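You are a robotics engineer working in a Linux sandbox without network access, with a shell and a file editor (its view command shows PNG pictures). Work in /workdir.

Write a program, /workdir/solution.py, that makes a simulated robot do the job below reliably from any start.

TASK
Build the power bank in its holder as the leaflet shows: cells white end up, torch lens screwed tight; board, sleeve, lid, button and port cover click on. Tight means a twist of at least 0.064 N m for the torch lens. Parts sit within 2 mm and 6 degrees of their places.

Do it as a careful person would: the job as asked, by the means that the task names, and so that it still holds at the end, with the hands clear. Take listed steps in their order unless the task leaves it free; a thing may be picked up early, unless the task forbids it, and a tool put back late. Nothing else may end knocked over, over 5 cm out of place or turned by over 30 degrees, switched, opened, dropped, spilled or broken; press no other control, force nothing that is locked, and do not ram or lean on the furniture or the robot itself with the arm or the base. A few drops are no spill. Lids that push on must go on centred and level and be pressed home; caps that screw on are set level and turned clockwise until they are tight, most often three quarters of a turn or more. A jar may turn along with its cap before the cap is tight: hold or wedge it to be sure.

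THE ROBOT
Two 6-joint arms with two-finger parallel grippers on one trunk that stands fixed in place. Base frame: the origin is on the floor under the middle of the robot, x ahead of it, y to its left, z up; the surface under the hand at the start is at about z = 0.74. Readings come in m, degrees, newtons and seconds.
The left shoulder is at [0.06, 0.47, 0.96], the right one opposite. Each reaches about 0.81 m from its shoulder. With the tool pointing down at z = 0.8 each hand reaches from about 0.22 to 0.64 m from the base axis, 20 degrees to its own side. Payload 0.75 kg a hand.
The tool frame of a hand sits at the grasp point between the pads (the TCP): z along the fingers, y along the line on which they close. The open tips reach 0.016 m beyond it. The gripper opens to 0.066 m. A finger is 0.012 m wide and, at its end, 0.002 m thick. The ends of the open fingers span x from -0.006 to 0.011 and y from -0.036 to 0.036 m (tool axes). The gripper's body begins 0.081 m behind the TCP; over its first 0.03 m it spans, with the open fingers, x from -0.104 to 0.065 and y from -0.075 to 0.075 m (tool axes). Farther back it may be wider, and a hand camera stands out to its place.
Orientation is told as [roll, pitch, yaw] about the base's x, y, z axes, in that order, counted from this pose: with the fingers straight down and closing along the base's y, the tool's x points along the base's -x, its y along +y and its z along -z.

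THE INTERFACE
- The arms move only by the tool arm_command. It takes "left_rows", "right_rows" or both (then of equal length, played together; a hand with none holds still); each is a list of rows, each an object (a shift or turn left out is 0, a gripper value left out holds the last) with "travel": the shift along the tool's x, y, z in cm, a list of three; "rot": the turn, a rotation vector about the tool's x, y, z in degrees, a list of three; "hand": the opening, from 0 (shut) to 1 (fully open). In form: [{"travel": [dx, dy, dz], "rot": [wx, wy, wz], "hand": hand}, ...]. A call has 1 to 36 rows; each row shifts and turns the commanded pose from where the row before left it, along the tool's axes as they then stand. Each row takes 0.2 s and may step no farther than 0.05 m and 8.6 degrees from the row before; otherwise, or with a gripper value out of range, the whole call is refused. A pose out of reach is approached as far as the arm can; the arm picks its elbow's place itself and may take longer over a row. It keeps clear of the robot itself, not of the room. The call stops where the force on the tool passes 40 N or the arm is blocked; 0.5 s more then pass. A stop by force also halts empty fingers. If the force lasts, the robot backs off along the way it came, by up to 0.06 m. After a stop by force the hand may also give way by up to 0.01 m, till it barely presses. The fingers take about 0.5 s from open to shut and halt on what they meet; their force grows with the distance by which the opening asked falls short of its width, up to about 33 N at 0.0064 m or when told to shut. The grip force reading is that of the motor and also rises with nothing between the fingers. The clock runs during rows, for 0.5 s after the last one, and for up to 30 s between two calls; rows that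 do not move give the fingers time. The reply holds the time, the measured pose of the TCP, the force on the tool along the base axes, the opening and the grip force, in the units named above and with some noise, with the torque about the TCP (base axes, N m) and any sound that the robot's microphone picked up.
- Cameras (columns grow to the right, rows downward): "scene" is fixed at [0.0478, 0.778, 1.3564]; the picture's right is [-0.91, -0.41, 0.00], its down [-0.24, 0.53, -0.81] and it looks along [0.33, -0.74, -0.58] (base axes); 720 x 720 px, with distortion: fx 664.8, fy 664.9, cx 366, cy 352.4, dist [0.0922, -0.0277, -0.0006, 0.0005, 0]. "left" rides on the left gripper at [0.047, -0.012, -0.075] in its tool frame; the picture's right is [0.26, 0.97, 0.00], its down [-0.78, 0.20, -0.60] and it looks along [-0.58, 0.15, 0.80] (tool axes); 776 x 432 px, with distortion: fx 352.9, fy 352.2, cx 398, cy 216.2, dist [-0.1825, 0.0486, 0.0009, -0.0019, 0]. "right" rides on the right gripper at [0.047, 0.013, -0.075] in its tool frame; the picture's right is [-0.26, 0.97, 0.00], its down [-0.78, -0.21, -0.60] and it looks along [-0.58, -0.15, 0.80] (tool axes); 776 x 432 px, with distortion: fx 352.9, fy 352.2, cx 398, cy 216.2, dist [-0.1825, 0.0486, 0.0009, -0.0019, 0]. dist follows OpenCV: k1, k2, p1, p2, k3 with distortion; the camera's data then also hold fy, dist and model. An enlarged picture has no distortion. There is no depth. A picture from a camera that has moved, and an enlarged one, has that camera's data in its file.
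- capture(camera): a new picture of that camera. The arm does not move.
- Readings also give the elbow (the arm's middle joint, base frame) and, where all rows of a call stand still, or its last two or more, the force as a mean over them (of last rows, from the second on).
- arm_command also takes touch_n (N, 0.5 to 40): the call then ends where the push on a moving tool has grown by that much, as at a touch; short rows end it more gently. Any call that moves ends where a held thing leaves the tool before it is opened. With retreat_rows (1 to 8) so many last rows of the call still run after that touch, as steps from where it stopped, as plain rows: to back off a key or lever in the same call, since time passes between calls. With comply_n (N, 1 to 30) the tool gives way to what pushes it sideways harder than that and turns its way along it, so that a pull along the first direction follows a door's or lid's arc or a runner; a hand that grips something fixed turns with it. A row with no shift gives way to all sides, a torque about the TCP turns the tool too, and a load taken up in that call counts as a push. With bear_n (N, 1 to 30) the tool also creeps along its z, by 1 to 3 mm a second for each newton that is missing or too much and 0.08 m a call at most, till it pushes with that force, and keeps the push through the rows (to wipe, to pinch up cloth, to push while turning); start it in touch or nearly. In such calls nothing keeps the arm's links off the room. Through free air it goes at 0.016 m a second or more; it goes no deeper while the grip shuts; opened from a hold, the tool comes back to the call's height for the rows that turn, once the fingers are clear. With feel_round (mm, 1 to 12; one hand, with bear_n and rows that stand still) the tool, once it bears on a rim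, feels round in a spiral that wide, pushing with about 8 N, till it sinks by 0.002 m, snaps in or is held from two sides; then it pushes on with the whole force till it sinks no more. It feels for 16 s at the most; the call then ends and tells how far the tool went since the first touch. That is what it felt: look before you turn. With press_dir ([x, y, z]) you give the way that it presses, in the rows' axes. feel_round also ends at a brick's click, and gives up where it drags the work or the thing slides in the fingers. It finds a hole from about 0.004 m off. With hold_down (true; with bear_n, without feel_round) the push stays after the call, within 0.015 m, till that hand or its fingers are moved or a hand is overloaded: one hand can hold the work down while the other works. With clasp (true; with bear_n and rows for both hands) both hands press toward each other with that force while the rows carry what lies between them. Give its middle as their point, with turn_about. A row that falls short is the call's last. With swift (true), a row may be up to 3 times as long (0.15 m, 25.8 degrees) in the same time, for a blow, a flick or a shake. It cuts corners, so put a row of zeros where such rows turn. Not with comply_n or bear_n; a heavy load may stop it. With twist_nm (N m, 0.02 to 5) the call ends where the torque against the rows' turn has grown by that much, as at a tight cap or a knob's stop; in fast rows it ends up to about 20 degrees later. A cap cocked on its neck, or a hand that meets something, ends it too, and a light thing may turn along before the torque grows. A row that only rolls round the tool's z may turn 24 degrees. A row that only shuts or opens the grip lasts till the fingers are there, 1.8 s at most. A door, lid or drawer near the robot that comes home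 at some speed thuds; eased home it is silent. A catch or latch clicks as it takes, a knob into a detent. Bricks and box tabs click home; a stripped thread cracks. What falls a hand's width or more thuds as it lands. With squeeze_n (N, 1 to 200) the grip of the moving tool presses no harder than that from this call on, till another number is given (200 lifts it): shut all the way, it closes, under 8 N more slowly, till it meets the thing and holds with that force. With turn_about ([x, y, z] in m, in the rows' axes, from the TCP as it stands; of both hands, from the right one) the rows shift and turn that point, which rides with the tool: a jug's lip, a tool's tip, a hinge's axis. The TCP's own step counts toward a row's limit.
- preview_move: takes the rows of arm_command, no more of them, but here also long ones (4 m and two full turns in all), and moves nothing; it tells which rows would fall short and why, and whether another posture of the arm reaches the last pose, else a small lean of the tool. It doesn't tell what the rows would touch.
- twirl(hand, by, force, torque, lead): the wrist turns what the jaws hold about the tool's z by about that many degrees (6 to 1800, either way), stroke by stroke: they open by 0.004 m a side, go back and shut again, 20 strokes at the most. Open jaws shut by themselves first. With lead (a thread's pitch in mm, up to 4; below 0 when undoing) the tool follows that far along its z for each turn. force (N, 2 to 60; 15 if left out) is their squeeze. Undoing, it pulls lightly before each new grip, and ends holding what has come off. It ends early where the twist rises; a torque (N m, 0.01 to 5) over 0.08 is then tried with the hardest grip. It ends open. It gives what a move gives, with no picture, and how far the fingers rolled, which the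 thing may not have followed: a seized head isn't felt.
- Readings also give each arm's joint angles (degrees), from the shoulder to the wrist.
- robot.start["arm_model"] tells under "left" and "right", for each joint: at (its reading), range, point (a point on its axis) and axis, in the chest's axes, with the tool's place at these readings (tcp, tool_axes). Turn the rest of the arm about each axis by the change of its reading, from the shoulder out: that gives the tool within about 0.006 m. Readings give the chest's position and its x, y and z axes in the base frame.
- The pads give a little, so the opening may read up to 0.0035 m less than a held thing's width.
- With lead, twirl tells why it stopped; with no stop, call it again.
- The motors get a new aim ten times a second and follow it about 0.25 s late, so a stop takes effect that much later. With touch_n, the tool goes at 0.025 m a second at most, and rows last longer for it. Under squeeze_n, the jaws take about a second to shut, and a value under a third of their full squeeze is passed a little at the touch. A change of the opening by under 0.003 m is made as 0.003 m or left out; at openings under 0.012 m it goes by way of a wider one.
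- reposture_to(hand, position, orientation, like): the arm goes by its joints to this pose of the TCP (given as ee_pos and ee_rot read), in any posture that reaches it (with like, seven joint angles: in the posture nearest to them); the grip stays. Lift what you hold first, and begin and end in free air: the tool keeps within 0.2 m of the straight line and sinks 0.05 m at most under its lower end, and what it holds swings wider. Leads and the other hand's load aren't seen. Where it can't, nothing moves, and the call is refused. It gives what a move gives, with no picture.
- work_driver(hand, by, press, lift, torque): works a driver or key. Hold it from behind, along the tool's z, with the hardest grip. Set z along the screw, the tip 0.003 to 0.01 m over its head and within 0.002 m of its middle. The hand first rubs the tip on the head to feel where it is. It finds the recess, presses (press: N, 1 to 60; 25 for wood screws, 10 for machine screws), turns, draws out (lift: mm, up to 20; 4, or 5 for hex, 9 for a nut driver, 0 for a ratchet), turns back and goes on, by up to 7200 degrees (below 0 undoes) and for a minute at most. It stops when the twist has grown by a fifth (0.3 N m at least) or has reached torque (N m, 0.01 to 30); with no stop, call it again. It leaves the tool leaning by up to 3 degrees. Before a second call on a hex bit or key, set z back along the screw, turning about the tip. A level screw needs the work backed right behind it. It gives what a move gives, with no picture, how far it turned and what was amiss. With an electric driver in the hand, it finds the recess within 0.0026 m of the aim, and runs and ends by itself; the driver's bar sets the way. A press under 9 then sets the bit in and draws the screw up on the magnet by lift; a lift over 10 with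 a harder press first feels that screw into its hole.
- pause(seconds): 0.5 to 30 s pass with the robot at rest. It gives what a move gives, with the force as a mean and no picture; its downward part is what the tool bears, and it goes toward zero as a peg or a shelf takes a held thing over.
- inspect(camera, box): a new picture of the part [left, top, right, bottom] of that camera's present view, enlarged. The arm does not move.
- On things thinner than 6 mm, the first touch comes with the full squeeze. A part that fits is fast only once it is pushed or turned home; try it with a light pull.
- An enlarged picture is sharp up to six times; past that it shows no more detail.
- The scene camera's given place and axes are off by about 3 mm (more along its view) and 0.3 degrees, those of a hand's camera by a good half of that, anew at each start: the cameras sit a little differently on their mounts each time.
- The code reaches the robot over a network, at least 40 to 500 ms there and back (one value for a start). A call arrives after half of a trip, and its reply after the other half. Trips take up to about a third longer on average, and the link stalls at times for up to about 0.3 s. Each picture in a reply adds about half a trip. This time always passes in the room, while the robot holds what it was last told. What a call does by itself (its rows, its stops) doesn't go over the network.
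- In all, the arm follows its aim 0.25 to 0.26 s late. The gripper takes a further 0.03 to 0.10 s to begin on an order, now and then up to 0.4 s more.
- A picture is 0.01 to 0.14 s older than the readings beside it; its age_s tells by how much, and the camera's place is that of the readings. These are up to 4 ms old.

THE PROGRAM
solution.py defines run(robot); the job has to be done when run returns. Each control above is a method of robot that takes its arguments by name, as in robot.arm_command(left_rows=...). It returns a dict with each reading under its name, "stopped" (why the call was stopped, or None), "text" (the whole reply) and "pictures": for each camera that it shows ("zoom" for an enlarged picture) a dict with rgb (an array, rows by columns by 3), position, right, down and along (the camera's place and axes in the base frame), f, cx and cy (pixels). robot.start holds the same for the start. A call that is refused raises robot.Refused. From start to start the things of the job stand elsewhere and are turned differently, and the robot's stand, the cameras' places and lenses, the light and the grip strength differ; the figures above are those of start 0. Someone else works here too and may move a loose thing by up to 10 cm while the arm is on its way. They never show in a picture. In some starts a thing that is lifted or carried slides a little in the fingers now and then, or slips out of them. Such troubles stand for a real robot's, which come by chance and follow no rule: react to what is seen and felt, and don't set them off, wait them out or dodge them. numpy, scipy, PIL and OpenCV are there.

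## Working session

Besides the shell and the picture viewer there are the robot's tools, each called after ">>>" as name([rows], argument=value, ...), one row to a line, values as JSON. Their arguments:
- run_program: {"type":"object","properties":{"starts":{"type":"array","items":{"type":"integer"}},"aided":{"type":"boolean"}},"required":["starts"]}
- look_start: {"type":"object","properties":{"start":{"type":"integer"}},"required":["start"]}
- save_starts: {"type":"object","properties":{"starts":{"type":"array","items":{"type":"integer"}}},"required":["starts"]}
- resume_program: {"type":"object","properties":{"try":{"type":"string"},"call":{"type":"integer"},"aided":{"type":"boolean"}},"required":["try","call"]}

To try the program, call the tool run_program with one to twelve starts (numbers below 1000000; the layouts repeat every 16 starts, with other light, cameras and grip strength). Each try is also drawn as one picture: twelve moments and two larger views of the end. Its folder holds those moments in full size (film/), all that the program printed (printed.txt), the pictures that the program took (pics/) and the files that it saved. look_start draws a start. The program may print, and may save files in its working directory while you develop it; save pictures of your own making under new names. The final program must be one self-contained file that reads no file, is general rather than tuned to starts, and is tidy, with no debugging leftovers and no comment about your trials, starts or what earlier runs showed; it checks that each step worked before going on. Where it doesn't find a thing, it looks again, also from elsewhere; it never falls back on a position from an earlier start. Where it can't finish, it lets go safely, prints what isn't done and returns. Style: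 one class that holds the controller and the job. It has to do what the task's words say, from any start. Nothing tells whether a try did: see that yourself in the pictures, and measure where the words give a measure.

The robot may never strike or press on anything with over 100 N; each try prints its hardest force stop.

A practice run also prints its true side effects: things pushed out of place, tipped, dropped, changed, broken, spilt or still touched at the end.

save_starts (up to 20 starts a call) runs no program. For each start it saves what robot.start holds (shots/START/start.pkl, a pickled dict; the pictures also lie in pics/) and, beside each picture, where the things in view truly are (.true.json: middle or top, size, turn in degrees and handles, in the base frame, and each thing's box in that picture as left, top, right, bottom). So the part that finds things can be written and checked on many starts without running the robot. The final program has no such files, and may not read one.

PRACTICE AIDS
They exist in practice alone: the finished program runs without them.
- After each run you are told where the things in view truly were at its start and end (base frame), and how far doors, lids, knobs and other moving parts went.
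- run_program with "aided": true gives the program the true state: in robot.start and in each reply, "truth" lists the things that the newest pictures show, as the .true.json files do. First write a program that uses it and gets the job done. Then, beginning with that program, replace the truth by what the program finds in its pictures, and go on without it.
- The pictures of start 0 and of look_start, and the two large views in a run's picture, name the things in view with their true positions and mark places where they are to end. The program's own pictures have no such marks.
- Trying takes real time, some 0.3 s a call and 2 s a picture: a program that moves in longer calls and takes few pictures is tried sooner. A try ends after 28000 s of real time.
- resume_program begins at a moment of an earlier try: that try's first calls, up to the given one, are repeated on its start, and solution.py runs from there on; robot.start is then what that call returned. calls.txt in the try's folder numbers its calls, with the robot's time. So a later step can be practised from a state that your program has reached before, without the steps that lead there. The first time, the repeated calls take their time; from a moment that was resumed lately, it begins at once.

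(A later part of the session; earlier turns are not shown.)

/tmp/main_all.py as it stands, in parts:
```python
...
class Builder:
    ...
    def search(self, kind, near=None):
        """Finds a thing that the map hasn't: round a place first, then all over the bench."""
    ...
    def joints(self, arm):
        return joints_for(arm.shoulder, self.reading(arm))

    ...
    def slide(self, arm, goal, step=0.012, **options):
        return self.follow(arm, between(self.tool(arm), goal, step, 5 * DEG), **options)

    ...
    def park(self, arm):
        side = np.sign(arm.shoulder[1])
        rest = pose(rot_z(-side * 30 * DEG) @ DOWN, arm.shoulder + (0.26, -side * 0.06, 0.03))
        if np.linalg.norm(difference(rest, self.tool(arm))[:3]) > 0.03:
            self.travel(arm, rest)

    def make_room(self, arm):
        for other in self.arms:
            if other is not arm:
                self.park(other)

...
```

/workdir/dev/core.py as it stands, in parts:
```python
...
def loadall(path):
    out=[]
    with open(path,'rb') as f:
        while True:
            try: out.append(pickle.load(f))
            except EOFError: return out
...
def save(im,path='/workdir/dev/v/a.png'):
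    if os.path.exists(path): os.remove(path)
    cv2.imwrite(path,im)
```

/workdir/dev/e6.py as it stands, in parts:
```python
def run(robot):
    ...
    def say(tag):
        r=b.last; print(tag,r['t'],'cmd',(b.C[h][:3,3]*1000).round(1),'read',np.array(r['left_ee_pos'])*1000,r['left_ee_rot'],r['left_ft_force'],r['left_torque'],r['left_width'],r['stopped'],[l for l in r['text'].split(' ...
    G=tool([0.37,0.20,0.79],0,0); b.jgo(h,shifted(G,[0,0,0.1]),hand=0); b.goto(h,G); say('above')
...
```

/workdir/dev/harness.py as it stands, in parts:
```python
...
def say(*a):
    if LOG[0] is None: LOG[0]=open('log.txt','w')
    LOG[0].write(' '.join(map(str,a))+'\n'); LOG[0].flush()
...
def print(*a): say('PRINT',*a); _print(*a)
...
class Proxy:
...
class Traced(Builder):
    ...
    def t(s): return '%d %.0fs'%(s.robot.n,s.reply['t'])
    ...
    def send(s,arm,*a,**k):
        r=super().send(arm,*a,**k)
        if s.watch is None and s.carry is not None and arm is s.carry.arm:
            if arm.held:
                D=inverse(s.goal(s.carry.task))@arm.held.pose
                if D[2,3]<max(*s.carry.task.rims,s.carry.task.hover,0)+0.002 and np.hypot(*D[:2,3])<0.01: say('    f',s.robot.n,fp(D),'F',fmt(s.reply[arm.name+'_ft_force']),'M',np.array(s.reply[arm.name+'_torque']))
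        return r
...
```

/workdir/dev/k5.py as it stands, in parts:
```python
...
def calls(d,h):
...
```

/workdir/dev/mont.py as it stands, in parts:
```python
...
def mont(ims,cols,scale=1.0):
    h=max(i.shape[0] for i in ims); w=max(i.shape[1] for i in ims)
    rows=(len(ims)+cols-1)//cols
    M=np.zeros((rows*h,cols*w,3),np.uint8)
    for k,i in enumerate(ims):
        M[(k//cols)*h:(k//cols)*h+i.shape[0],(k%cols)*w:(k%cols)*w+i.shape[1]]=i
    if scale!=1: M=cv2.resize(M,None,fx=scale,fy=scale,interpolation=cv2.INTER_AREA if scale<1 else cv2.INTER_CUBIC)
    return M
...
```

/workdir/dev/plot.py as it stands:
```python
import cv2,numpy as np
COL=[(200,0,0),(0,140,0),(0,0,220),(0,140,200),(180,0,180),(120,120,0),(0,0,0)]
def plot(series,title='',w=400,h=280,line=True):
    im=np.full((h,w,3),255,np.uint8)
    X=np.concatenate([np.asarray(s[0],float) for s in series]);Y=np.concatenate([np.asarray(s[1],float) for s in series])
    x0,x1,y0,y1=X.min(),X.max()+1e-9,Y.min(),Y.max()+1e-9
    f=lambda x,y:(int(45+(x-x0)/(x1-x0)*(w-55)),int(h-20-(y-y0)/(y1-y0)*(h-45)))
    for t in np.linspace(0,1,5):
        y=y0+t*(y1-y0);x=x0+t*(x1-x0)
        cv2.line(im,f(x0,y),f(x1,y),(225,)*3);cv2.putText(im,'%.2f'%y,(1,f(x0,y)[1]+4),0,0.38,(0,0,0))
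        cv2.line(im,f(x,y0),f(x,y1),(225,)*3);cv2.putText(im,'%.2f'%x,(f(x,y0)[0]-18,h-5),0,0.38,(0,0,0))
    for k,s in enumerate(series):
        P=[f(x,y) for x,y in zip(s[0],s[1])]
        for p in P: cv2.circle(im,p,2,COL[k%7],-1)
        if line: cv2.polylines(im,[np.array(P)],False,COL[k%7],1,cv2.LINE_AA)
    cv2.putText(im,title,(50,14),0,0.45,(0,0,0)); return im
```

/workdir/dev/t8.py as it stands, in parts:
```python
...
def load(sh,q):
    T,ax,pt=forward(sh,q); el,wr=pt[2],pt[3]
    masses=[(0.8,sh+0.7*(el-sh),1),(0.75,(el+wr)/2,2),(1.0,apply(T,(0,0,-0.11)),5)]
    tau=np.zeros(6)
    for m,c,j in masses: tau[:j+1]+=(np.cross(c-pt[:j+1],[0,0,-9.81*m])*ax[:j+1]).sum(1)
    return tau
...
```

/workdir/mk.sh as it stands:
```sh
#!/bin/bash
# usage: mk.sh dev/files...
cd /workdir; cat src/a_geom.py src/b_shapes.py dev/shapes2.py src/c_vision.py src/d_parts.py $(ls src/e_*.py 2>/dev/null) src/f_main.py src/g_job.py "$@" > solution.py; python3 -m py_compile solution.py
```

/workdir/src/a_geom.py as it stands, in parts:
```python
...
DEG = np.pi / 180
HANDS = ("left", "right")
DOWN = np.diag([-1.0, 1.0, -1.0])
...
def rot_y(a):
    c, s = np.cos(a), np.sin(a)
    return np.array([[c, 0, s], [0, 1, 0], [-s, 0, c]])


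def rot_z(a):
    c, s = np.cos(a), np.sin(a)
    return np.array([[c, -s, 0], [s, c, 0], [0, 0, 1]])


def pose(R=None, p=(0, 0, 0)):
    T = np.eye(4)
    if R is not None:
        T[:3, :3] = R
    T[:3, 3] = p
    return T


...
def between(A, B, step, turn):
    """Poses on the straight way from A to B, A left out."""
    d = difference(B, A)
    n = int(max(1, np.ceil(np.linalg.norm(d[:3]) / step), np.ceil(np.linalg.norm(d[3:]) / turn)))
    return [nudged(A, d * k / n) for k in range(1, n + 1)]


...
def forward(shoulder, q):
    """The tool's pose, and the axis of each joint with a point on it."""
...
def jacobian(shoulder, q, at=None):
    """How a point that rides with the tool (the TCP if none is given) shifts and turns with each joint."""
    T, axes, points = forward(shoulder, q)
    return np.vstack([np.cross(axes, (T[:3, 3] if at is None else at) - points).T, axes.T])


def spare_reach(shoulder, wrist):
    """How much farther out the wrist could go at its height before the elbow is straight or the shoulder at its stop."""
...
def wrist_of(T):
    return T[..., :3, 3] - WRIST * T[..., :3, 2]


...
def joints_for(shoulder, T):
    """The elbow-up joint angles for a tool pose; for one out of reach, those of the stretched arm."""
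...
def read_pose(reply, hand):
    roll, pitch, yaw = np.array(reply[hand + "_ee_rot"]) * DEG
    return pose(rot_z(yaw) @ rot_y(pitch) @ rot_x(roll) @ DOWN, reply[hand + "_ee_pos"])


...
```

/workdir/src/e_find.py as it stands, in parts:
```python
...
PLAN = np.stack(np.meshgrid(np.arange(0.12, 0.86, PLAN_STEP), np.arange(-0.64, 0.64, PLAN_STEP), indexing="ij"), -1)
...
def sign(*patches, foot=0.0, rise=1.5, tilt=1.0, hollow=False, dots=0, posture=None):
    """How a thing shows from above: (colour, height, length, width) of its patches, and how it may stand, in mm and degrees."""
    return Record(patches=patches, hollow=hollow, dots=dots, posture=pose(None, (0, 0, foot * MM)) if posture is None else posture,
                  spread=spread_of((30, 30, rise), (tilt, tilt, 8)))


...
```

```bash
cd /workdir; python3 - <<'E'
import sys; sys.path.insert(0,'/workdir/dev')
from k5 import *
for d in ('runs/021_start18','runs/021_start29'):
  for h in HANDS:
    C=calls(d,h); Q=np.array([c.q for c in C])/DEG; R=np.array([c.qr for c in C])[:,[0,1,3,4,5,6]]
    print(h,[ (np.polyfit(Q[:,j],R[:,j],1).round(3).tolist(), round(float(np.std(R[:,j]-np.polyval(np.polyfit(Q[:,j],R[:,j],1),Q[:,j]))),3)) for j in range(6)])
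r=loadall('runs/021_start18/tape.pkl')[0][3]; print(r['arm_model']['left'])
E
```

```text
left [([-1.0, 0.004], 0.033), ([1.0, 0.0], 0.043), ([1.0, 0.065], 0.064), ([-0.999, -0.024], 0.049), ([1.0, 0.007], 0.061), ([-1.0, -0.017], 0.05)]
right [([1.0, 0.006], 0.035), ([0.999, -0.002], 0.047), ([0.999, 0.159], 0.078), ([1.001, 0.018], 0.057), ([1.003, -0.25], 0.073), ([0.999, -0.025], 0.063)]
left [([-1.0, 0.027], 0.039), ([1.0, 0.019], 0.041), ([1.001, -0.107], 0.062), ([-1.0, -0.017], 0.055), ([1.001, -0.034], 0.057), ([-0.999, -0.046], 0.051)]
right [([1.001, -0.059], 0.042), ([1.0, -0.016], 0.043), ([0.999, 0.048], 0.06), ([0.998, 0.022], 0.043), ([1.0, 0.049], 0.051), ([1.001, -0.108], 0.045)]
{'at': [41.44, 10.92, 0.0, 87.18, 0.1, 82.72, 41.34], 'range': [[-175.0, 175.0], [-104.0, 70.0], [0.0, 0.0], [2.0, 178.0], [-175.0, 175.0], [-105.0, 126.0], [-175.0, 175.0]], 'point': [[0.06, 0.47, -0.0481], [0.06, 0.47, 0.0], [0.06, 0.47, 0.0], [0.1464, 0.3937, 0.2833], [0.2949, 0.2627, 0.2551], [0.3691, 0.1972, 0.241], [0.3678, 0.198, 0.1363]], 'axis': [[0.0, 0.0, -1.0], [0.6618, 0.7497, 0.0], [0.0, 0.0, 0.0], [0.6618, 0.7497, 0.0], [-0.7422, 0.6552, 0.1409], [0.6616, 0.7499, -0.0017], [0.0119, -0.0083, 0.9999]], 'slides': [False, False, False, False, False, False, False], 'tcp': [0.3668, 0.1988, 0.0413], 'tool_axes': [[-0.9999, 0.0007, 0.0111], [0.0008, 1.0, 0.0082], [-0.0111, 0.0083, -0.9999]]}
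```

```bash
cd /workdir; cat > dev/y1.py <<'E'

def angles(T):
    R=T[:3,:3]@DOWN.T
    return [np.arctan2(R[2,1],R[2,2])/DEG,-np.arcsin(R[2,0])/DEG,np.arctan2(R[1,0],R[0,0])/DEG]
def run(robot):
    s=Traced(Proxy(robot)); arm=s.arms[0]; s.park(s.arms[1])
    T0=pose(rot_z(-60*DEG)@DOWN@rot_y(10*DEG),(0.46,0.12,0.86))
    s.slide(arm,T0); q0=joints_for(arm.shoulder,arm.aim); out=[]
    def go(q):
        T=forward(arm.shoulder,q)[0]; like=np.insert(q*(-1,1,1,-1,1,-1),2,0)/DEG; t=s.reply['t']
        try: s.reply=s.robot.reposture_to(hand='left',position=T[:3,3].tolist(),orientation=[float(a) for a in angles(T)],like=like.tolist())
        except robot.Refused as e: say('refused',e)
        out.append((q,s.joints(arm),s.reply['t']-t)); pickle.dump(out,open('out.pkl','wb'))
    go(q0)
    for j in range(6):
        A=[1.0,2.0,1.6,1.2,1.2,1.2][j]; e=np.eye(6)[j]
        for x in np.r_[np.linspace(0,A,9)[1:],np.linspace(A,-A,17)[1:],np.linspace(-A,0,9)[1:]]: go(q0+e*x*DEG)
    for z in (0.84,0.82,0.80,0.79,0.785,0.78,0.775,0.77,0.765,0.76,0.755):
        go(joints_for(arm.shoulder,pose(T0[:3,:3],(0.42,0.12,z)))); say(z,s.reply['left_ee_pos'],s.reply['left_ft_force'],s.reply['t'])
E
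./mk.sh dev/harness.py dev/y1.py
cat > dev/k9.py <<'E'
import sys; sys.path.insert(0,'/workdir/dev')
from k5 import *
from plot import plot
ims=[]
CC=[pickle.load(open(d+'/out.pkl','rb')) for d in sorted(glob.glob('runs/%s_*'%sys.argv[1]))]
for j in range(6):
    S=[];O=[]
    for C in CC:
        q0=C[0][0]; R=C[1+32*j:33+32*j]
        S.append(([(c[0][j]-q0[j])/DEG for c in R],[(c[1][j]-q0[j])/DEG for c in R]))
    ims.append(plot(S,'joint %d q vs aim'%j,w=440,h=300))
ims2=[plot([(range(len(C)),[np.clip((c[0][j]-c[1][j])/DEG,-1.3,2) for c in C]) for j in range(6)],'lag',w=1320,h=330) for C in CC]
save(np.vstack([mont(ims,3)[:,:1320]]+ims2)); print([round(c[2],1) for c in C[:20]])
E
```

```text
(no output)
```

>>> run_program(starts=[18])

```text
start 18: the program ran to its end; ended at 167 s after 206 calls; force stops 0; side effects: pb base is still touched; picture: runs/024_start18/film.png
truly, at the start (base frame, m): blue contact plate middle [0.3, -0.075, 0.752], turned -90.0 degrees; deep cell frame middle [0.345, 0.075, 0.752], turned -75.0 degrees; round cell middle [0.441, 0.39, 0.776], turned -87.0 degrees; round cell middle [0.443, 0.354, 0.776], turned -87.0 degrees; round cell middle [0.445, 0.318, 0.776], turned -87.0 degrees; round cell middle [0.447, 0.282, 0.776], turned -87.0 degrees; round cell middle [0.499, 0.211, 0.772], turned 57.0 degrees; round cell middle [0.278, 0.304, 0.772], turned 49.0 degrees; round cell middle [0.405, 0.352, 0.776], turned -87.0 degrees; round cell middle [0.407, 0.316, 0.776], turned -87.0 degrees; round cell middle [0.409, 0.28, 0.776], turned -87.0 degrees; round cell middle [0.359, 0.185, 0.772], turned -136.0 degrees; shallow cell frame middle [0.337, -0.236, 0.746], turned 96.0 degrees; red contact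 plate middle [0.388, -0.075, 0.756], turned -90.0 degrees; charger board middle [0.486, -0.133, 0.752], turned -62.0 degrees; power bank sleeve middle [0.552, -0.269, 0.781], turned -87.0 degrees
truly, at the end (base frame, m): blue contact plate middle [0.3, -0.075, 0.752], turned -90.0 degrees; deep cell frame middle [0.264, 0.13, 0.752], turned -77.0 degrees; round cell middle [0.441, 0.39, 0.776], turned -87.0 degrees; round cell middle [0.443, 0.354, 0.776], turned -87.0 degrees; round cell middle [0.445, 0.318, 0.776], turned -87.0 degrees; round cell middle [0.447, 0.282, 0.776], turned -87.0 degrees; round cell middle [0.499, 0.211, 0.772], turned 57.0 degrees; round cell middle [0.278, 0.304, 0.772], turned 49.0 degrees; round cell middle [0.405, 0.352, 0.776], turned -87.0 degrees; round cell middle [0.407, 0.316, 0.776], turned -87.0 degrees; round cell middle [0.409, 0.28, 0.776], turned -87.0 degrees; round cell middle [0.359, 0.185, 0.772], turned -136.0 degrees; shallow cell frame middle [0.337, -0.236, 0.746], turned 96.0 degrees; red contact plate middle [0.388, -0.075, 0.756], turned -90.0 degrees; charger board middle [0.486, -0.133, 0.752], turned -62.0 degrees; power bank sleeve middle [0.552, -0.269, 0.781], turned -87.0 degrees
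```

```bash
cd /workdir; python3 dev/k9.py 024; head -5 runs/024_start18/log.txt | cut -c1-300; tail -22 runs/024_start18/log.txt | cut -c1-250
```

```text
[0.7, 0.8, 0.8, 0.8, 0.7, 0.8, 0.8, 0.7, 0.8, 0.8, 0.7, 0.8, 0.8, 0.7, 0.8, 0.8, 0.7, 0.8, 0.8, 0.8]
0.84 [0.4165, 0.1235, 0.8211] [3.7, -2.5, 0.0] 159.2
0.82 [0.4186, 0.1213, 0.8161] [0.6, -1.7, 0.4] 160.0
0.8 [0.4187, 0.121, 0.7965] [0.4, 0.2, 0.0] 160.8
0.79 [0.4182, 0.1211, 0.7867] [-0.5, 0.4, 0.9] 161.6
0.785 [0.4184, 0.1213, 0.7818] [-0.2, -0.3, 0.7] 162.4
0.84 [0.4165, 0.1235, 0.8211] [3.7, -2.5, 0.0] 159.2
0.82 [0.4186, 0.1213, 0.8161] [0.6, -1.7, 0.4] 160.0
0.8 [0.4187, 0.121, 0.7965] [0.4, 0.2, 0.0] 160.8
0.79 [0.4182, 0.1211, 0.7867] [-0.5, 0.4, 0.9] 161.6
0.785 [0.4184, 0.1213, 0.7818] [-0.2, -0.3, 0.7] 162.4
0.78 [0.4184, 0.1211, 0.7763] [-0.8, 0.2, 1.6] 163.2
0.775 [0.4183, 0.1211, 0.772] [1.0, 0.1, 1.3] 164.0
0.77 [0.4184, 0.1211, 0.7675] [-0.9, -1.5, 1.2] 164.8
0.765 [0.4186, 0.1206, 0.767] [-2.2, 1.4, 10.2] 165.5
0.76 [0.4191, 0.1203, 0.7666] [-5.8, 4.2, 16.5] 166.3
0.755 [0.4196, 0.1199, 0.7665] [-7.5, 6.9, 22.4] 167.1
```

View /workdir/dev/v/a.png

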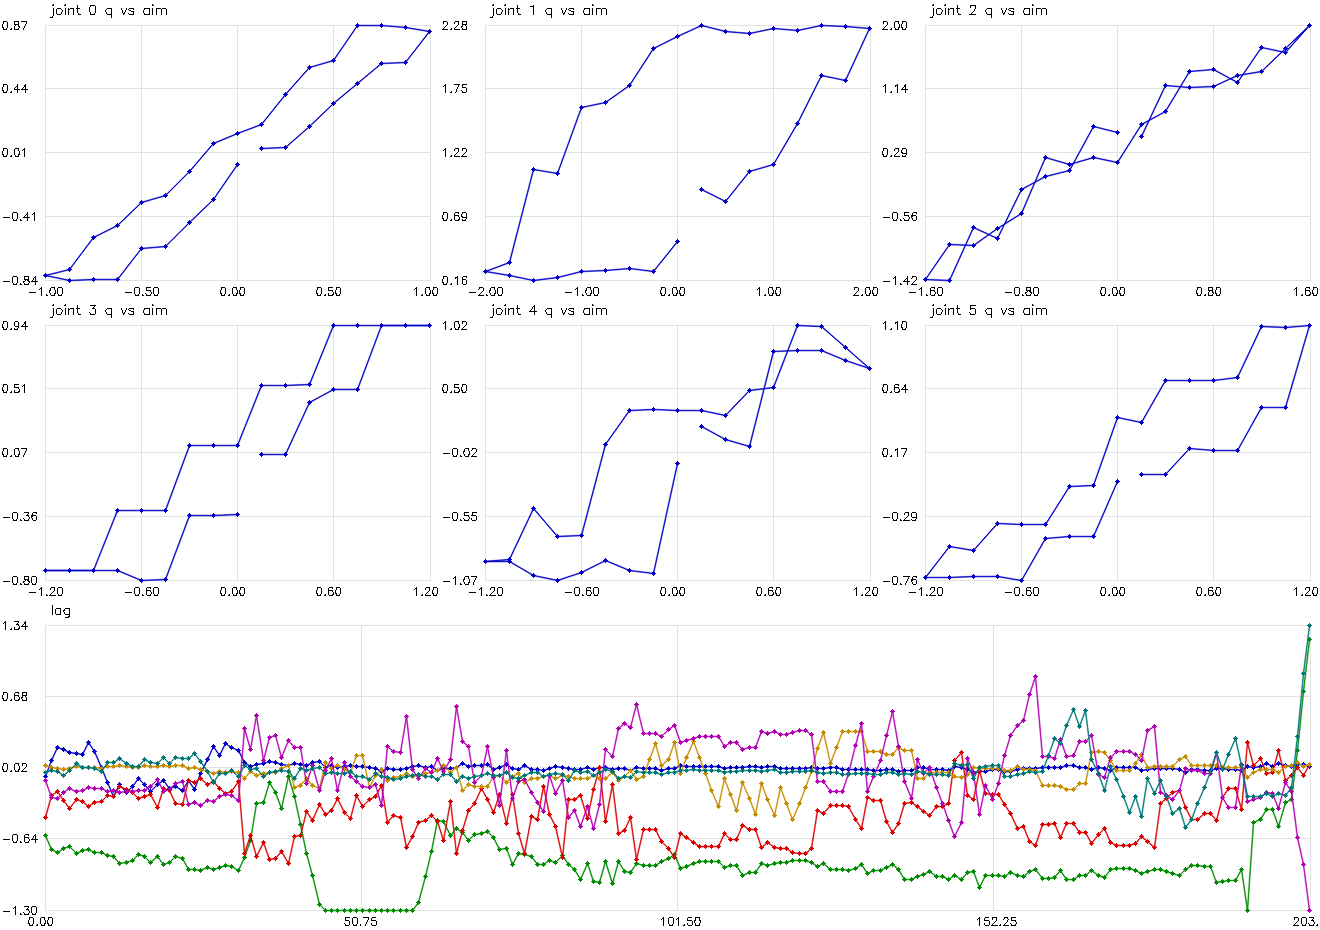

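```bash
cd /workdir; python3 - <<'E'
import re,glob,numpy as np
for f in sorted(glob.glob('runs/021_*/log.txt')):
    kind=None; seq=[]; 
    for l in open(f):
        if ' PLAN ' in l: kind=l.split()[3]; arm=l.split(']')[1].split()[0]; lean=re.search(r'lean (\S+)',l).group(1); seq=[]
        elif l.startswith('    f'):
            v=[float(x) for x in l.split('[')[1].split(']')[0].split()]; F=l.split('[')[2].split(']')[0].split()
            seq.append('(%.1f,%.1f,%.1f|%.0f)'%(v[0],v[1],v[2],float(F[2])))
        elif ' steer ' in l and seq is not None: last=l.split('steer')[1].split('[')[0]; seq.append('s'+last.strip())
        elif (' REL ' in l or 'PRINT' in l) and kind in('cell','deep','shallow'): print(f[14:16],kind[:4],arm[0],lean,' '.join(seq[1:7])); kind=None
E
```

```text
16 deep l 0 s10 (0.8,-0.2,2.7|5) (1.0,-0.2,2.5|5) (0.7,0.1,3.1|-0)
16 cell l -8 s10 (0.9,0.1,22.0|0) (2.4,0.1,22.0|-1) (3.4,1.2,21.6|-1) (5.9,3.5,20.0|9) (5.6,3.3,15.4|-2)
18 deep l 8 s10 (2.0,1.6,7.2|1) (2.3,0.6,6.8|2) (2.4,0.8,7.0|-1) (0.2,0.3,3.1|-1) (0.4,-0.2,0.8|0)
18 cell l 0 s1 (-0.9,-0.6,19.0|1) (-0.2,-0.0,9.5|0) (-1.5,-0.5,9.6|-1)
18 cell l 0 s10 (1.9,2.5,23.0|1) (-1.2,-1.4,16.7|-0) (0.1,0.4,12.1|1) (-0.0,1.4,10.4|-0)
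18 cell l 0 s2 (-0.7,-1.0,19.5|0) (1.0,-0.5,12.1|1) (1.3,-0.2,11.6|-1)
18 cell l 8 s6 (-0.1,0.2,19.9|-0) (0.6,0.5,11.1|1) (0.3,-0.0,11.1|0)
18 cell l 8 s1 (-0.8,-0.2,21.0|0) (-1.5,-0.9,13.0|0) (-4.1,-2.7,12.2|-1)
18 cell l 0 s9 (2.2,1.4,22.9|7) (1.3,-0.3,18.3|-1) (0.5,-0.0,10.2|-0) (0.6,1.0,10.7|0)
18 cell l 0 s10 (0.5,2.9,23.1|2) (0.8,1.2,21.8|-1) (1.2,1.3,14.1|1) (0.2,1.1,14.1|-0)
18 cell l 0 s10 (1.1,3.0,22.7|2) (1.8,1.3,21.4|3) (1.9,1.4,13.7|0) (1.9,1.4,14.2|-1)
18 cell l 0 s1 (2.1,1.2,23.0|4) (0.9,0.7,22.1|2) (0.3,0.5,22.6|-1) (0.9,0.8,22.2|-1) s9
18 cell l 0 s1 (-0.3,-0.7,18.9|0) (-0.2,0.1,11.8|1) (-1.3,-0.8,11.7|-0)
18 shal r 32 
18 shal r 32 s10 (-0.4,-0.8,7.1|1) (-0.8,-0.4,7.0|-1) (-0.9,-0.5,7.1|-1) (-0.9,0.2,7.2|-0) s3
19 deep l -8 s10 (1.1,2.2,5.7|0) (1.4,1.7,6.1|-2) (1.0,0.9,4.2|-1) (1.2,2.0,2.9|2) (3.0,3.7,6.5|0)
19 cell l -16 s10 (-0.9,-0.4,17.0|1) (-0.6,0.7,10.0|0) (-0.8,-0.4,10.1|-0)
19 cell l -16 (0.4,-0.5,24.9|1) s1 (0.8,0.5,22.1|1) (-1.1,-0.3,21.6|-2) (0.0,-0.3,13.4|1) (-0.7,-1.0,14.2|0)
19 cell l -8 s10 (-0.9,-0.3,18.1|-1) (0.2,0.2,11.5|1) (0.8,0.9,15.1|0)
19 cell l -8 s5 (-0.3,1.5,19.3|0) (-1.3,0.3,9.9|-0) (-1.0,0.8,10.3|1)
19 cell l 0 s10 (-1.7,0.3,17.7|-2) (-0.0,0.5,13.6|0) (-0.6,-0.1,13.4|0)
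19 cell l 16 s7 (0.6,1.4,20.6|2) (1.7,2.2,15.4|2) (2.6,2.9,18.2|1)
19 cell l -8 s10 (1.1,0.5,21.5|-1) (2.0,1.0,15.2|0) (3.4,3.3,19.4|-0)
19 cell l -8 s10 (0.8,1.7,21.6|0) (2.3,0.9,14.1|1) (2.2,1.4,14.0|-1)
19 cell l 0 s2 (-1.7,-0.4,17.1|1) (-2.2,-1.3,9.4|1) (-3.7,-2.0,9.4|0)
19 cell l 16 s4 (0.8,1.5,21.4|3) (0.2,0.7,11.5|1) (0.7,1.1,13.2|-0)
19 shal r 32 (1.2,-1.9,7.0|-2) s10 (-0.7,-0.5,5.9|2) (-0.9,-2.2,2.2|-2) (-2.5,0.0,2.7|1) (-2.1,-0.9,-0.3|-0)
24 deep r -8 s10 (1.5,0.5,1.1|-3) (1.0,0.8,-0.4|3) (-2.7,-2.8,-1.0|-0)
24 cell r -24 
24 cell r -24 s10 (-0.2,2.1,21.3|5) (-0.9,1.9,15.1|1) (-0.4,1.2,16.0|-2)
24 cell r 40 s10 (-0.4,0.8,19.2|-2) (-0.4,2.4,13.4|-0) (-0.6,2.9,13.0|-0)
24 cell r 32 s3 (0.4,-0.0,20.3|0) (0.2,-0.3,13.5|1) (0.6,-1.6,11.7|-1)
24 cell l 32 s10 (1.0,2.1,23.5|4) (1.7,0.9,23.5|3) (1.7,1.5,23.6|2) (2.5,1.3,23.3|4) (-2.1,-1.4,23.7|-2)
29 deep l 8 
29 deep l 0 s1 (0.5,-0.3,3.6|1) (-0.0,-1.1,1.2|1) (0.5,-1.0,0.9|-1)
29 cell l 8 s0 (-0.4,-0.2,21.3|0) (-0.9,-0.8,12.4|0) (-0.7,-1.2,12.3|-0)
29 cell l 8 s10 (-0.4,0.6,20.8|1) (1.6,0.6,12.7|-0) (1.1,0.5,13.0|-1)
29 cell l 8 s1 (0.4,-0.2,20.1|0) (-0.8,-0.6,11.8|1) (-0.9,-0.7,11.6|-0)
29 cell l 8 s10 (1.3,2.3,23.0|1) (1.0,0.6,21.8|2) (3.1,1.0,13.7|1) (3.5,0.6,14.0|-0)
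29 cell l 8 s6 (1.1,0.7,21.2|5) (-1.5,-1.7,9.5|1) (-1.3,-1.6,8.8|-1)
29 cell l 8 
29 cell l 8 
30 deep l 0 s10 (1.2,0.4,7.0|2) (-0.7,2.2,4.9|-2) (0.9,2.0,2.0|1) (1.6,2.8,4.2|0)
30 cell r -24 s7 (0.5,-0.4,17.3|-2) (0.8,0.1,11.2|1) (1.2,-0.1,10.6|-1)
30 cell l -8 s3 (0.9,1.2,23.6|-2) (-1.1,2.3,21.5|-2) (-0.4,3.3,15.4|1) (-0.0,3.1,16.9|-1)
```

```bash
cd /workdir; python3 - <<'E'
import sys; sys.path.insert(0,'/workdir/dev')
from k5 import *
C=pickle.load(open('runs/024_start18/out.pkl','rb')); t=[r for n,name,kw,r in loadall('runs/024_start18/tape.pkl') if name=='reposture_to']
q0=C[0][0]; print(q0/DEG)
for lo,hi in ((29,50),(64,97),(128,161)):
    print('n  ',' '.join('%5d'%i for i in range(lo,hi)))
    j={29:1,64:2,128:4}[lo]
    print('aim',' '.join('%5.2f'%((C[i][0][j]-q0[j])/DEG) for i in range(lo,hi)))
    for k,m in((1,1),(2,3),(4,5)): print('q%d '%k,' '.join('%5.1f'%(t[i]['left_joint angles'][m]-q0[k]/DEG) for i in range(lo,hi)))
J=jacobian(np.array([.06,.47,.96]),q0); print(np.linalg.svd(J)[1]); print(np.linalg.svd(J)[2][-2:])
E
```

```text
[-42.43  51.08  48.88   3.23  90.37  17.66]
n      29    30    31    32    33    34    35    36    37    38    39    40    41    42    43    44    45    46    47    48    49
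aim  0.00  0.00  0.00  0.00  0.25  0.50  0.75  1.00  1.25  1.50  1.75  2.00  1.75  1.50  1.25  1.00  0.75  0.50  0.25  0.00 -0.25
q1    0.9   0.9   0.9   0.9   0.9   0.9   1.0   1.1   1.4   1.8   1.8   2.1   2.2   2.2   2.2   2.2   2.2   2.2   2.2   2.1   2.1
q2    0.2   0.2   0.2   0.6   0.6   0.7   0.8   0.9   0.8   0.8   0.8   0.8   0.8   0.5   0.5   0.4   0.4   0.4   0.4   0.4   0.4
q4    0.3   0.3   0.3  -0.3  -0.2  -0.4  -0.2  -0.4  -0.3  -0.2  -0.2  -0.3  -0.3   0.1  -0.1   0.2   0.0  -0.1   0.1  -0.1   0.1
n      64    65    66    67    68    69    70    71    72    73    74    75    76    77    78    79    80    81    82    83    84    85    86    87    88    89    90    91    92    93    94    95    96
aim  0.00  0.20  0.40  0.60  0.80  1.00  1.20  1.40  1.60  1.40  1.20  1.00  0.80  0.60  0.40  0.20  0.00 -0.20 -0.40 -0.60 -0.80 -1.00 -1.20 -1.40 -1.60 -1.40 -1.20 -1.00 -0.80 -0.60 -0.40 -0.20  0.00
q1    0.5   0.5   0.5   0.5   0.5   0.6   0.6   0.5   0.6   0.7   0.7   0.7   0.8   0.8   0.8   0.8   0.8   0.8   0.8   0.8   0.9   0.9   0.9   0.9   0.9   0.9   0.9   0.9   0.9   0.9   0.9   0.9   0.9
q2    0.6   0.6   1.2   1.2   1.4   1.4   1.5   1.7   2.0   1.6   1.7   1.5   1.4   1.4   0.8   0.8   0.2   0.3   0.2   0.1  -0.5  -0.7  -0.8  -1.1  -1.2  -1.2  -0.8  -0.7  -0.3   0.1   0.2   0.6   0.6
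q4    0.1  -0.1  -0.6  -0.2  -0.4   0.0   0.0  -0.2   0.1   0.3  -0.2   0.1   0.1   0.1   0.2   0.2   0.4   0.0   0.2   0.2   0.4   0.4   0.4   0.4   0.4   0.2  -0.1  -0.2  -0.3  -0.5  -0.5  -0.6  -0.4
n     128   129   130   131   132   133   134   135   136   137   138   139   140   141   142   143   144   145   146   147   148   149   150   151   152   153   154   155   156   157   158   159   160
aim  0.00  0.15  0.30  0.45  0.60  0.75  0.90  1.05  1.20  1.05  0.90  0.75  0.60  0.45  0.30  0.15  0.00 -0.15 -0.30 -0.45 -0.60 -0.75 -0.90 -1.05 -1.20 -1.05 -0.90 -0.75 -0.60 -0.45 -0.30 -0.15  0.00
q1    0.9   0.9   0.9   0.9   0.9   0.9   0.9   0.9   0.9   0.9   0.9   0.9   0.9   0.9   0.9   0.9   0.9   0.9   1.0   0.9   0.9   0.9   1.0   0.9   1.0   1.0   0.9   1.0   0.9   1.0   0.9   0.9   0.9
q2    0.4   0.4   0.5   0.5   0.3   0.3   0.3   0.5   0.5   0.5   0.5   0.4   0.5   0.4   0.5   0.4   0.4   0.4  -0.1   0.0   0.3   0.3   0.2   0.3   0.2   0.2   0.4   0.4   0.6   0.6   0.6   0.7   0.6
q4    0.1   0.1   0.0   0.0   0.7   0.8   0.8   0.7   0.7   0.9   0.9   0.9   0.4   0.5   0.3   0.3   0.3   0.3   0.3  -0.1  -0.7  -0.7  -0.7  -0.9  -0.9  -0.9  -1.1  -1.0  -1.0  -1.0  -1.0  -1.0  -0.2
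[1.82 1.46 1.02 0.4  0.38 0.08]
[[ 0.65 -0.02  0.    0.05 -0.02  0.75]
 [-0.   -0.4   0.81  0.   -0.42 -0.02]]
```

```bash
cd /workdir; which gcc cc g++ clang; python3 -c "import numba" 2>&1; cat > dev/k10.py <<'E'
import sys; sys.path.insert(0,'/workdir/dev')
from k5 import *
import time
C=pickle.load(open('runs/024_start18/out.pkl','rb'))[:193]; t=[r for n,name,kw,r in loadall('runs/024_start18/tape.pkl') if name=='reposture_to']
A=np.array([c[0] for c in C]); Q=np.array([(np.array(r['left_joint angles'])[[0,1,3,4,5,6]]*(-1,1,1,-1,1,-1)*DEG+c[1])/2 for r,c in zip(t,C)])
sh=np.array([.06,.47,.96]); J=jacobian(sh,A[0]); A0=A[0].copy(); A=(A-A0); Q=Q-A0
def sim(P):
    n=len(P['lam']); W=np.ones((n,6)); W[:,3:]=P['w'][:,None]
    Jw=W[:,:,None]*J; Jp=np.transpose(Jw,(0,2,1))@np.linalg.inv(Jw@np.transpose(Jw,(0,2,1))+(P['lam']**2)[:,None,None]*np.eye(6))
    M=Jp@Jw; N=np.eye(6)-M; bias=np.einsum('nij,nj->ni',N,P['b'])
    c=np.zeros((n,6)); q=np.zeros((n,6)); out=[]
    for a in A:
        act=np.ones(n,bool)
        for it in range(25):
            e=(a-c)@J.T; act&=(np.linalg.norm(e[:,:3],axis=1)>P['tp'])|(np.linalg.norm(e[:,3:],axis=1)>P['tr'])
            if not act.any(): break
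            c[act]+=np.einsum('nij,nj->ni',M[act],a-c[act])+bias[act]*(it<P['nb'][act])[:,None]
        q=np.clip(q,c-P['f'],c+P['f']); out.append(q)
    return np.array(out)
def score(P):
    R=(sim(P)-Q[:,None])/DEG; R=R[3:]; return R.std(0)
def draw(n,rng):
    lu=lambda a,b:np.exp(rng.uniform(np.log(a),np.log(b),n))
    return dict(lam=lu(.003,.15),w=lu(.03,1.2),tp=lu(1e-4,1.5e-3),tr=rng.uniform(.003,.011,n),b=rng.normal(size=(n,6))*lu(1e-4,.03)[:,None],nb=rng.choice([1,3,99],n),f=np.array([.1,.9,.25,.08,.08,.1])*DEG*np.exp(.3*rng.normal(size=(n,6))))
if __name__=='__main__':
    rng=np.random.default_rng(int(sys.argv[1])); P=draw(6000,rng); S=score(P)
    print('null',((A-Q)/DEG).std(0))
    for g in range(14):
        o=np.argsort((S**2).sum(1))[:150]; P={k:v[o] for k,v in P.items()}; S=S[o]
        i=rng.integers(0,150,3000); N={k:(v[i]*np.exp(.15*rng.normal(size=v[i].shape)*(rng.random(v[i].shape)<.5)) if k!='nb' else v[i]) for k,v in P.items()}
        N['b']=N['b']+rng.normal(size=(3000,6))*.2*np.abs(N['b']).mean(1,keepdims=True)
        S=np.vstack([S,score(N)]); P={k:np.concatenate([P[k],N[k]]) for k in P}
    np.set_printoptions(precision=4)
    for k in np.argsort((S**2).sum(1))[:40:10]: print(S[k].round(2),{a:(v[k]/DEG if a in('f','b','tr') else v[k]).round(4).tolist() for a,v in P.items()})
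E
time (python3 dev/k10.py 1 & python3 dev/k10.py 2; wait)
```

```text
Traceback (most recent call last):
  File "<string>", line 1, in <module>
    import numba
ModuleNotFoundError: No module named 'numba'
null [0.07 0.38 0.2  0.13 0.26 0.12]
[0.04 0.11 0.21 0.09 0.24 0.08] {'lam': 0.0757, 'w': 0.4545, 'tp': 0.0021, 'tr': 0.4111, 'b': [-0.4849, 3.4571, -0.2519, 1.9758, 2.5832, 2.8051], 'nb': 1, 'f': [0.0796, 0.8694, 0.1631, 0.0488, 0.0544, 0.1174]}
[0.05 0.13 0.21 0.09 0.24 0.08] {'lam': 0.0654, 'w': 0.2943, 'tp': 0.0014, 'tr': 0.3731, 'b': [-0.2708, 3.0099, -0.3427, 0.5935, 2.046, 2.5527], 'nb': 1, 'f': [0.1238, 0.7605, 0.1336, 0.0983, 0.0845, 0.1372]}
[0.04 0.13 0.21 0.09 0.24 0.08] {'lam': 0.0713, 'w': 0.4116, 'tp': 0.0019, 'tr': 0.4066, 'b': [-1.3004, 3.6928, -0.5099, 3.96, 2.1878, 1.4912], 'nb': 1, 'f': [0.0717, 0.7116, 0.0914, 0.0592, 0.071, 0.0906]}
[0.04 0.13 0.21 0.09 0.24 0.08] {'lam': 0.0713, 'w': 0.4545, 'tp': 0.0019, 'tr': 0.4185, 'b': [1.0022, 2.329, 0.297, 2.3272, 4.9375, 1.729], 'nb': 1, 'f': [0.068, 0.7252, 0.1747, 0.0563, 0.0484, 0.0859]}
null [0.07 0.38 0.2  0.13 0.26 0.12]
[0.05 0.1  0.21 0.09 0.24 0.08] {'lam': 0.0473, 'w': 0.1584, 'tp': 0.0013, 'tr': 0.488, 'b': [0.9685, 3.5167, -3.2066, 0.7959, -0.5559, 0.1342], 'nb': 1, 'f': [0.0894, 0.8895, 0.1884, 0.0706, 0.0557, 0.0773]}
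[0.05 0.1  0.21 0.09 0.24 0.08] {'lam': 0.0523, 'w': 0.1993, 'tp': 0.0015, 'tr': 0.4823, 'b': [1.3348, 1.892, -3.555, 0.5738, 0.1587, -0.3623], 'nb': 1, 'f': [0.0984, 0.8607, 0.2199, 0.091, 0.0754, 0.1127]}
[0.05 0.11 0.21 0.09 0.24 0.08] {'lam': 0.045, 'w': 0.1665, 'tp': 0.0013, 'tr': 0.4488, 'b': [1.5911, 2.4621, -3.9753, 0.4404, -0.3438, -0.0682], 'nb': 1, 'f': [0.1058, 0.9187, 0.2261, 0.1015, 0.0712, 0.1324]}
[0.05 0.11 0.22 0.09 0.24 0.08] {'lam': 0.0523, 'w': 0.1988, 'tp': 0.0015, 'tr': 0.4823, 'b': [1.9526, 2.4733, -3.2889, 0.6933, -0.393, -0.6491], 'nb': 1, 'f': [0.0922, 0.7909, 0.2006, 0.0865, 0.0723, 0.1033]}which: no gcc in (/usr/local/sbin:/usr/local/bin:/usr/sbin:/usr/bin:/sbin:/bin)
which: no cc in (/usr/local/sbin:/usr/local/bin:/usr/sbin:/usr/bin:/sbin:/bin)
which: no g++ in (/usr/local/sbin:/usr/local/bin:/usr/sbin:/usr/bin:/sbin:/bin)
which: no clang in (/usr/local/sbin:/usr/local/bin:/usr/sbin:/usr/bin:/sbin:/bin)

real	0m13.636s
user	0m25.700s
sys	0m0.637s
```

```bash
cd /workdir; cat > dev/y1.py <<'E'

def angles(T):
    R=T[:3,:3]@DOWN.T
    return [np.arctan2(R[2,1],R[2,2])/DEG,-np.arcsin(R[2,0])/DEG,np.arctan2(R[1,0],R[0,0])/DEG]
def run(robot):
    s=Traced(Proxy(robot)); out=[]; rng=np.random.default_rng(int(abs(robot.start['left_ee_pos'][0])*1e4))
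    for arm in s.arms:
        h=arm.name; s.reply=s.robot.reposture_to(hand=h,position=s.reply[h+'_ee_pos'],orientation=s.reply[h+'_ee_rot'],like=s.reply[h+'_joint angles'])
        arm.aim=read_pose(robot.start if arm is s.arms[0] else last,h); last=s.reply
    def go(arm,qs,tag):
        q0=s.joints(arm); s.send(arm,[forward(arm.shoulder,q)[0] for q in qs]); out.append((arm.name,tag,qs[-1],q0,s.joints(arm),s.reply[arm.name+'_joint angles'],arm.shoulder)); pickle.dump(out,open('out.pkl','wb'))
    for arm in s.arms:
        s.make_room(arm); side=np.sign(arm.shoulder[1])
        for k in range(14):
            while True:
                az=-side*rng.uniform(10,55)*DEG; r=rng.uniform(0.35,0.68); lean=rng.uniform(-10,40)*DEG
                T=pose(rot_z(az)@rot_y(-lean)@rot_z(rng.uniform(-60,60)*DEG)@DOWN,arm.shoulder+(r*np.cos(az),r*np.sin(az),rng.uniform(-0.06,-0.03)))
                if spare_reach(arm.shoulder,wrist_of(T))>0.02 and T[0,3]<0.55: break
            s.send(arm,between(arm.aim,T,0.03,6*DEG)+[T]); q=joints_for(arm.shoulder,T)
            for sg in (1,-1,1,-1):
                d=sg*np.array([2,2.5,2.5,2,2,2])*DEG*(np.array([1,1,1,1,1,1]) if len(out)%9<2 or len(out)%9>3 else np.array([1,1,-1,1,1,1]))
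                go(arm,[q-d*1.2,q-d*1.2,q-d*1.2,q-d/2,q,q],('sag',np.sign(d)))
            e=np.eye(6)[1]*DEG
            for i in range(5): go(arm,[q-2.5*e,q-2.5*e,q-1.0*e,q-0.5*e,q,q],('tap',i))
E
./mk.sh dev/harness.py dev/y1.py
```

```text
(no output)
```

>>> run_program(starts=[18,19])

```text
start 18: the program ran to its end; ended at 546 s after 284 calls; force stops 0; side effects: none; picture: runs/025_start18/film.png
truly, at the start (base frame, m): blue contact plate middle [0.3, -0.075, 0.752], turned -90.0 degrees; deep cell frame middle [0.345, 0.075, 0.752], turned -75.0 degrees; round cell middle [0.441, 0.39, 0.776], turned -87.0 degrees; round cell middle [0.443, 0.354, 0.776], turned -87.0 degrees; round cell middle [0.445, 0.318, 0.776], turned -87.0 degrees; round cell middle [0.447, 0.282, 0.776], turned -87.0 degrees; round cell middle [0.499, 0.211, 0.772], turned 57.0 degrees; round cell middle [0.278, 0.304, 0.772], turned 49.0 degrees; round cell middle [0.405, 0.352, 0.776], turned -87.0 degrees; round cell middle [0.407, 0.316, 0.776], turned -87.0 degrees; round cell middle [0.409, 0.28, 0.776], turned -87.0 degrees; round cell middle [0.359, 0.185, 0.772], turned -136.0 degrees; shallow cell frame middle [0.337, -0.236, 0.746], turned 96.0 degrees; red contact plate middle [0.388, -0.075, 0.756], turned -90.0 degrees; charger board middle [0.486, -0.133, 0.752], turned -62.0 degrees; power bank sleeve middle [0.552, -0.269, 0.781], turned -87.0 degrees
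truly, at the end (base frame, m): blue contact plate middle [0.3, -0.075, 0.752], turned -90.0 degrees; deep cell frame middle [0.345, 0.075, 0.752], turned -75.0 degrees; round cell middle [0.441, 0.39, 0.776], turned -87.0 degrees; round cell middle [0.443, 0.354, 0.776], turned -87.0 degrees; round cell middle [0.445, 0.318, 0.776], turned -87.0 degrees; round cell middle [0.447, 0.282, 0.776], turned -87.0 degrees; round cell middle [0.499, 0.211, 0.772], turned 57.0 degrees; round cell middle [0.278, 0.304, 0.772], turned 49.0 degrees; round cell middle [0.405, 0.352, 0.776], turned -87.0 degrees; round cell middle [0.407, 0.316, 0.776], turned -87.0 degrees; round cell middle [0.409, 0.28, 0.776], turned -87.0 degrees; round cell middle [0.359, 0.185, 0.772], turned -136.0 degrees; shallow cell frame middle [0.337, -0.236, 0.746], turned 96.0 degrees; red contact plate middle [0.388, -0.075, 0.756], turned -90.0 degrees; charger board middle [0.486, -0.133, 0.752], turned -62.0 degrees; power bank sleeve middle [0.552, -0.269, 0.781], turned -87.0 degrees

start 19: the program ran to its end; ended at 580 s after 284 calls; force stops 0; side effects: none; picture: runs/025_start19/film.png
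truly, at the start (base frame, m): blue contact plate middle [0.335, -0.127, 0.752], turned -83.0 degrees; deep cell frame middle [0.363, 0.258, 0.752], turned -174.0 degrees; round cell middle [0.485, 0.394, 0.772], turned 17.0 degrees; round cell middle [0.507, 0.291, 0.776], turned -90.0 degrees; round cell middle [0.507, 0.255, 0.776], turned -90.0 degrees; round cell middle [0.507, 0.219, 0.776], turned -90.0 degrees; round cell middle [0.543, 0.14, 0.772], turned 117.0 degrees; round cell middle [0.469, 0.327, 0.776], turned -90.0 degrees; round cell middle [0.469, 0.291, 0.776], turned -90.0 degrees; round cell middle [0.469, 0.255, 0.776], turned -90.0 degrees; round cell middle [0.469, 0.219, 0.776], turned -90.0 degrees; round cell middle [0.396, 0.066, 0.772], turned 110.0 degrees; shallow cell frame middle [0.348, -0.319, 0.746], turned 114.0 degrees; red contact plate middle [0.422, -0.116, 0.756], turned -83.0 degrees; charger board middle [0.486, -0.129, 0.752], turned 109.0 degrees; power bank sleeve middle [0.628, -0.261, 0.781], turned -90.0 degrees
truly, at the end (base frame, m): blue contact plate middle [0.335, -0.127, 0.752], turned -83.0 degrees; deep cell frame middle [0.363, 0.258, 0.752], turned -174.0 degrees; round cell middle [0.485, 0.394, 0.772], turned 17.0 degrees; round cell middle [0.507, 0.291, 0.776], turned -90.0 degrees; round cell middle [0.507, 0.255, 0.776], turned -90.0 degrees; round cell middle [0.507, 0.219, 0.776], turned -90.0 degrees; round cell middle [0.543, 0.14, 0.772], turned 117.0 degrees; round cell middle [0.469, 0.327, 0.776], turned -90.0 degrees; round cell middle [0.469, 0.291, 0.776], turned -90.0 degrees; round cell middle [0.469, 0.255, 0.776], turned -90.0 degrees; round cell middle [0.469, 0.219, 0.776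], turned -90.0 degrees; round cell middle [0.396, 0.066, 0.772], turned 110.0 degrees; red contact plate middle [0.422, -0.116, 0.756], turned -83.0 degrees; charger board middle [0.486, -0.129, 0.752], turned 109.0 degrees; power bank sleeve middle [0.628, -0.261, 0.781], turned -90.0 degrees; power bank lid middle [0.514, -0.296, 0.751], turned 85.0 degrees
```

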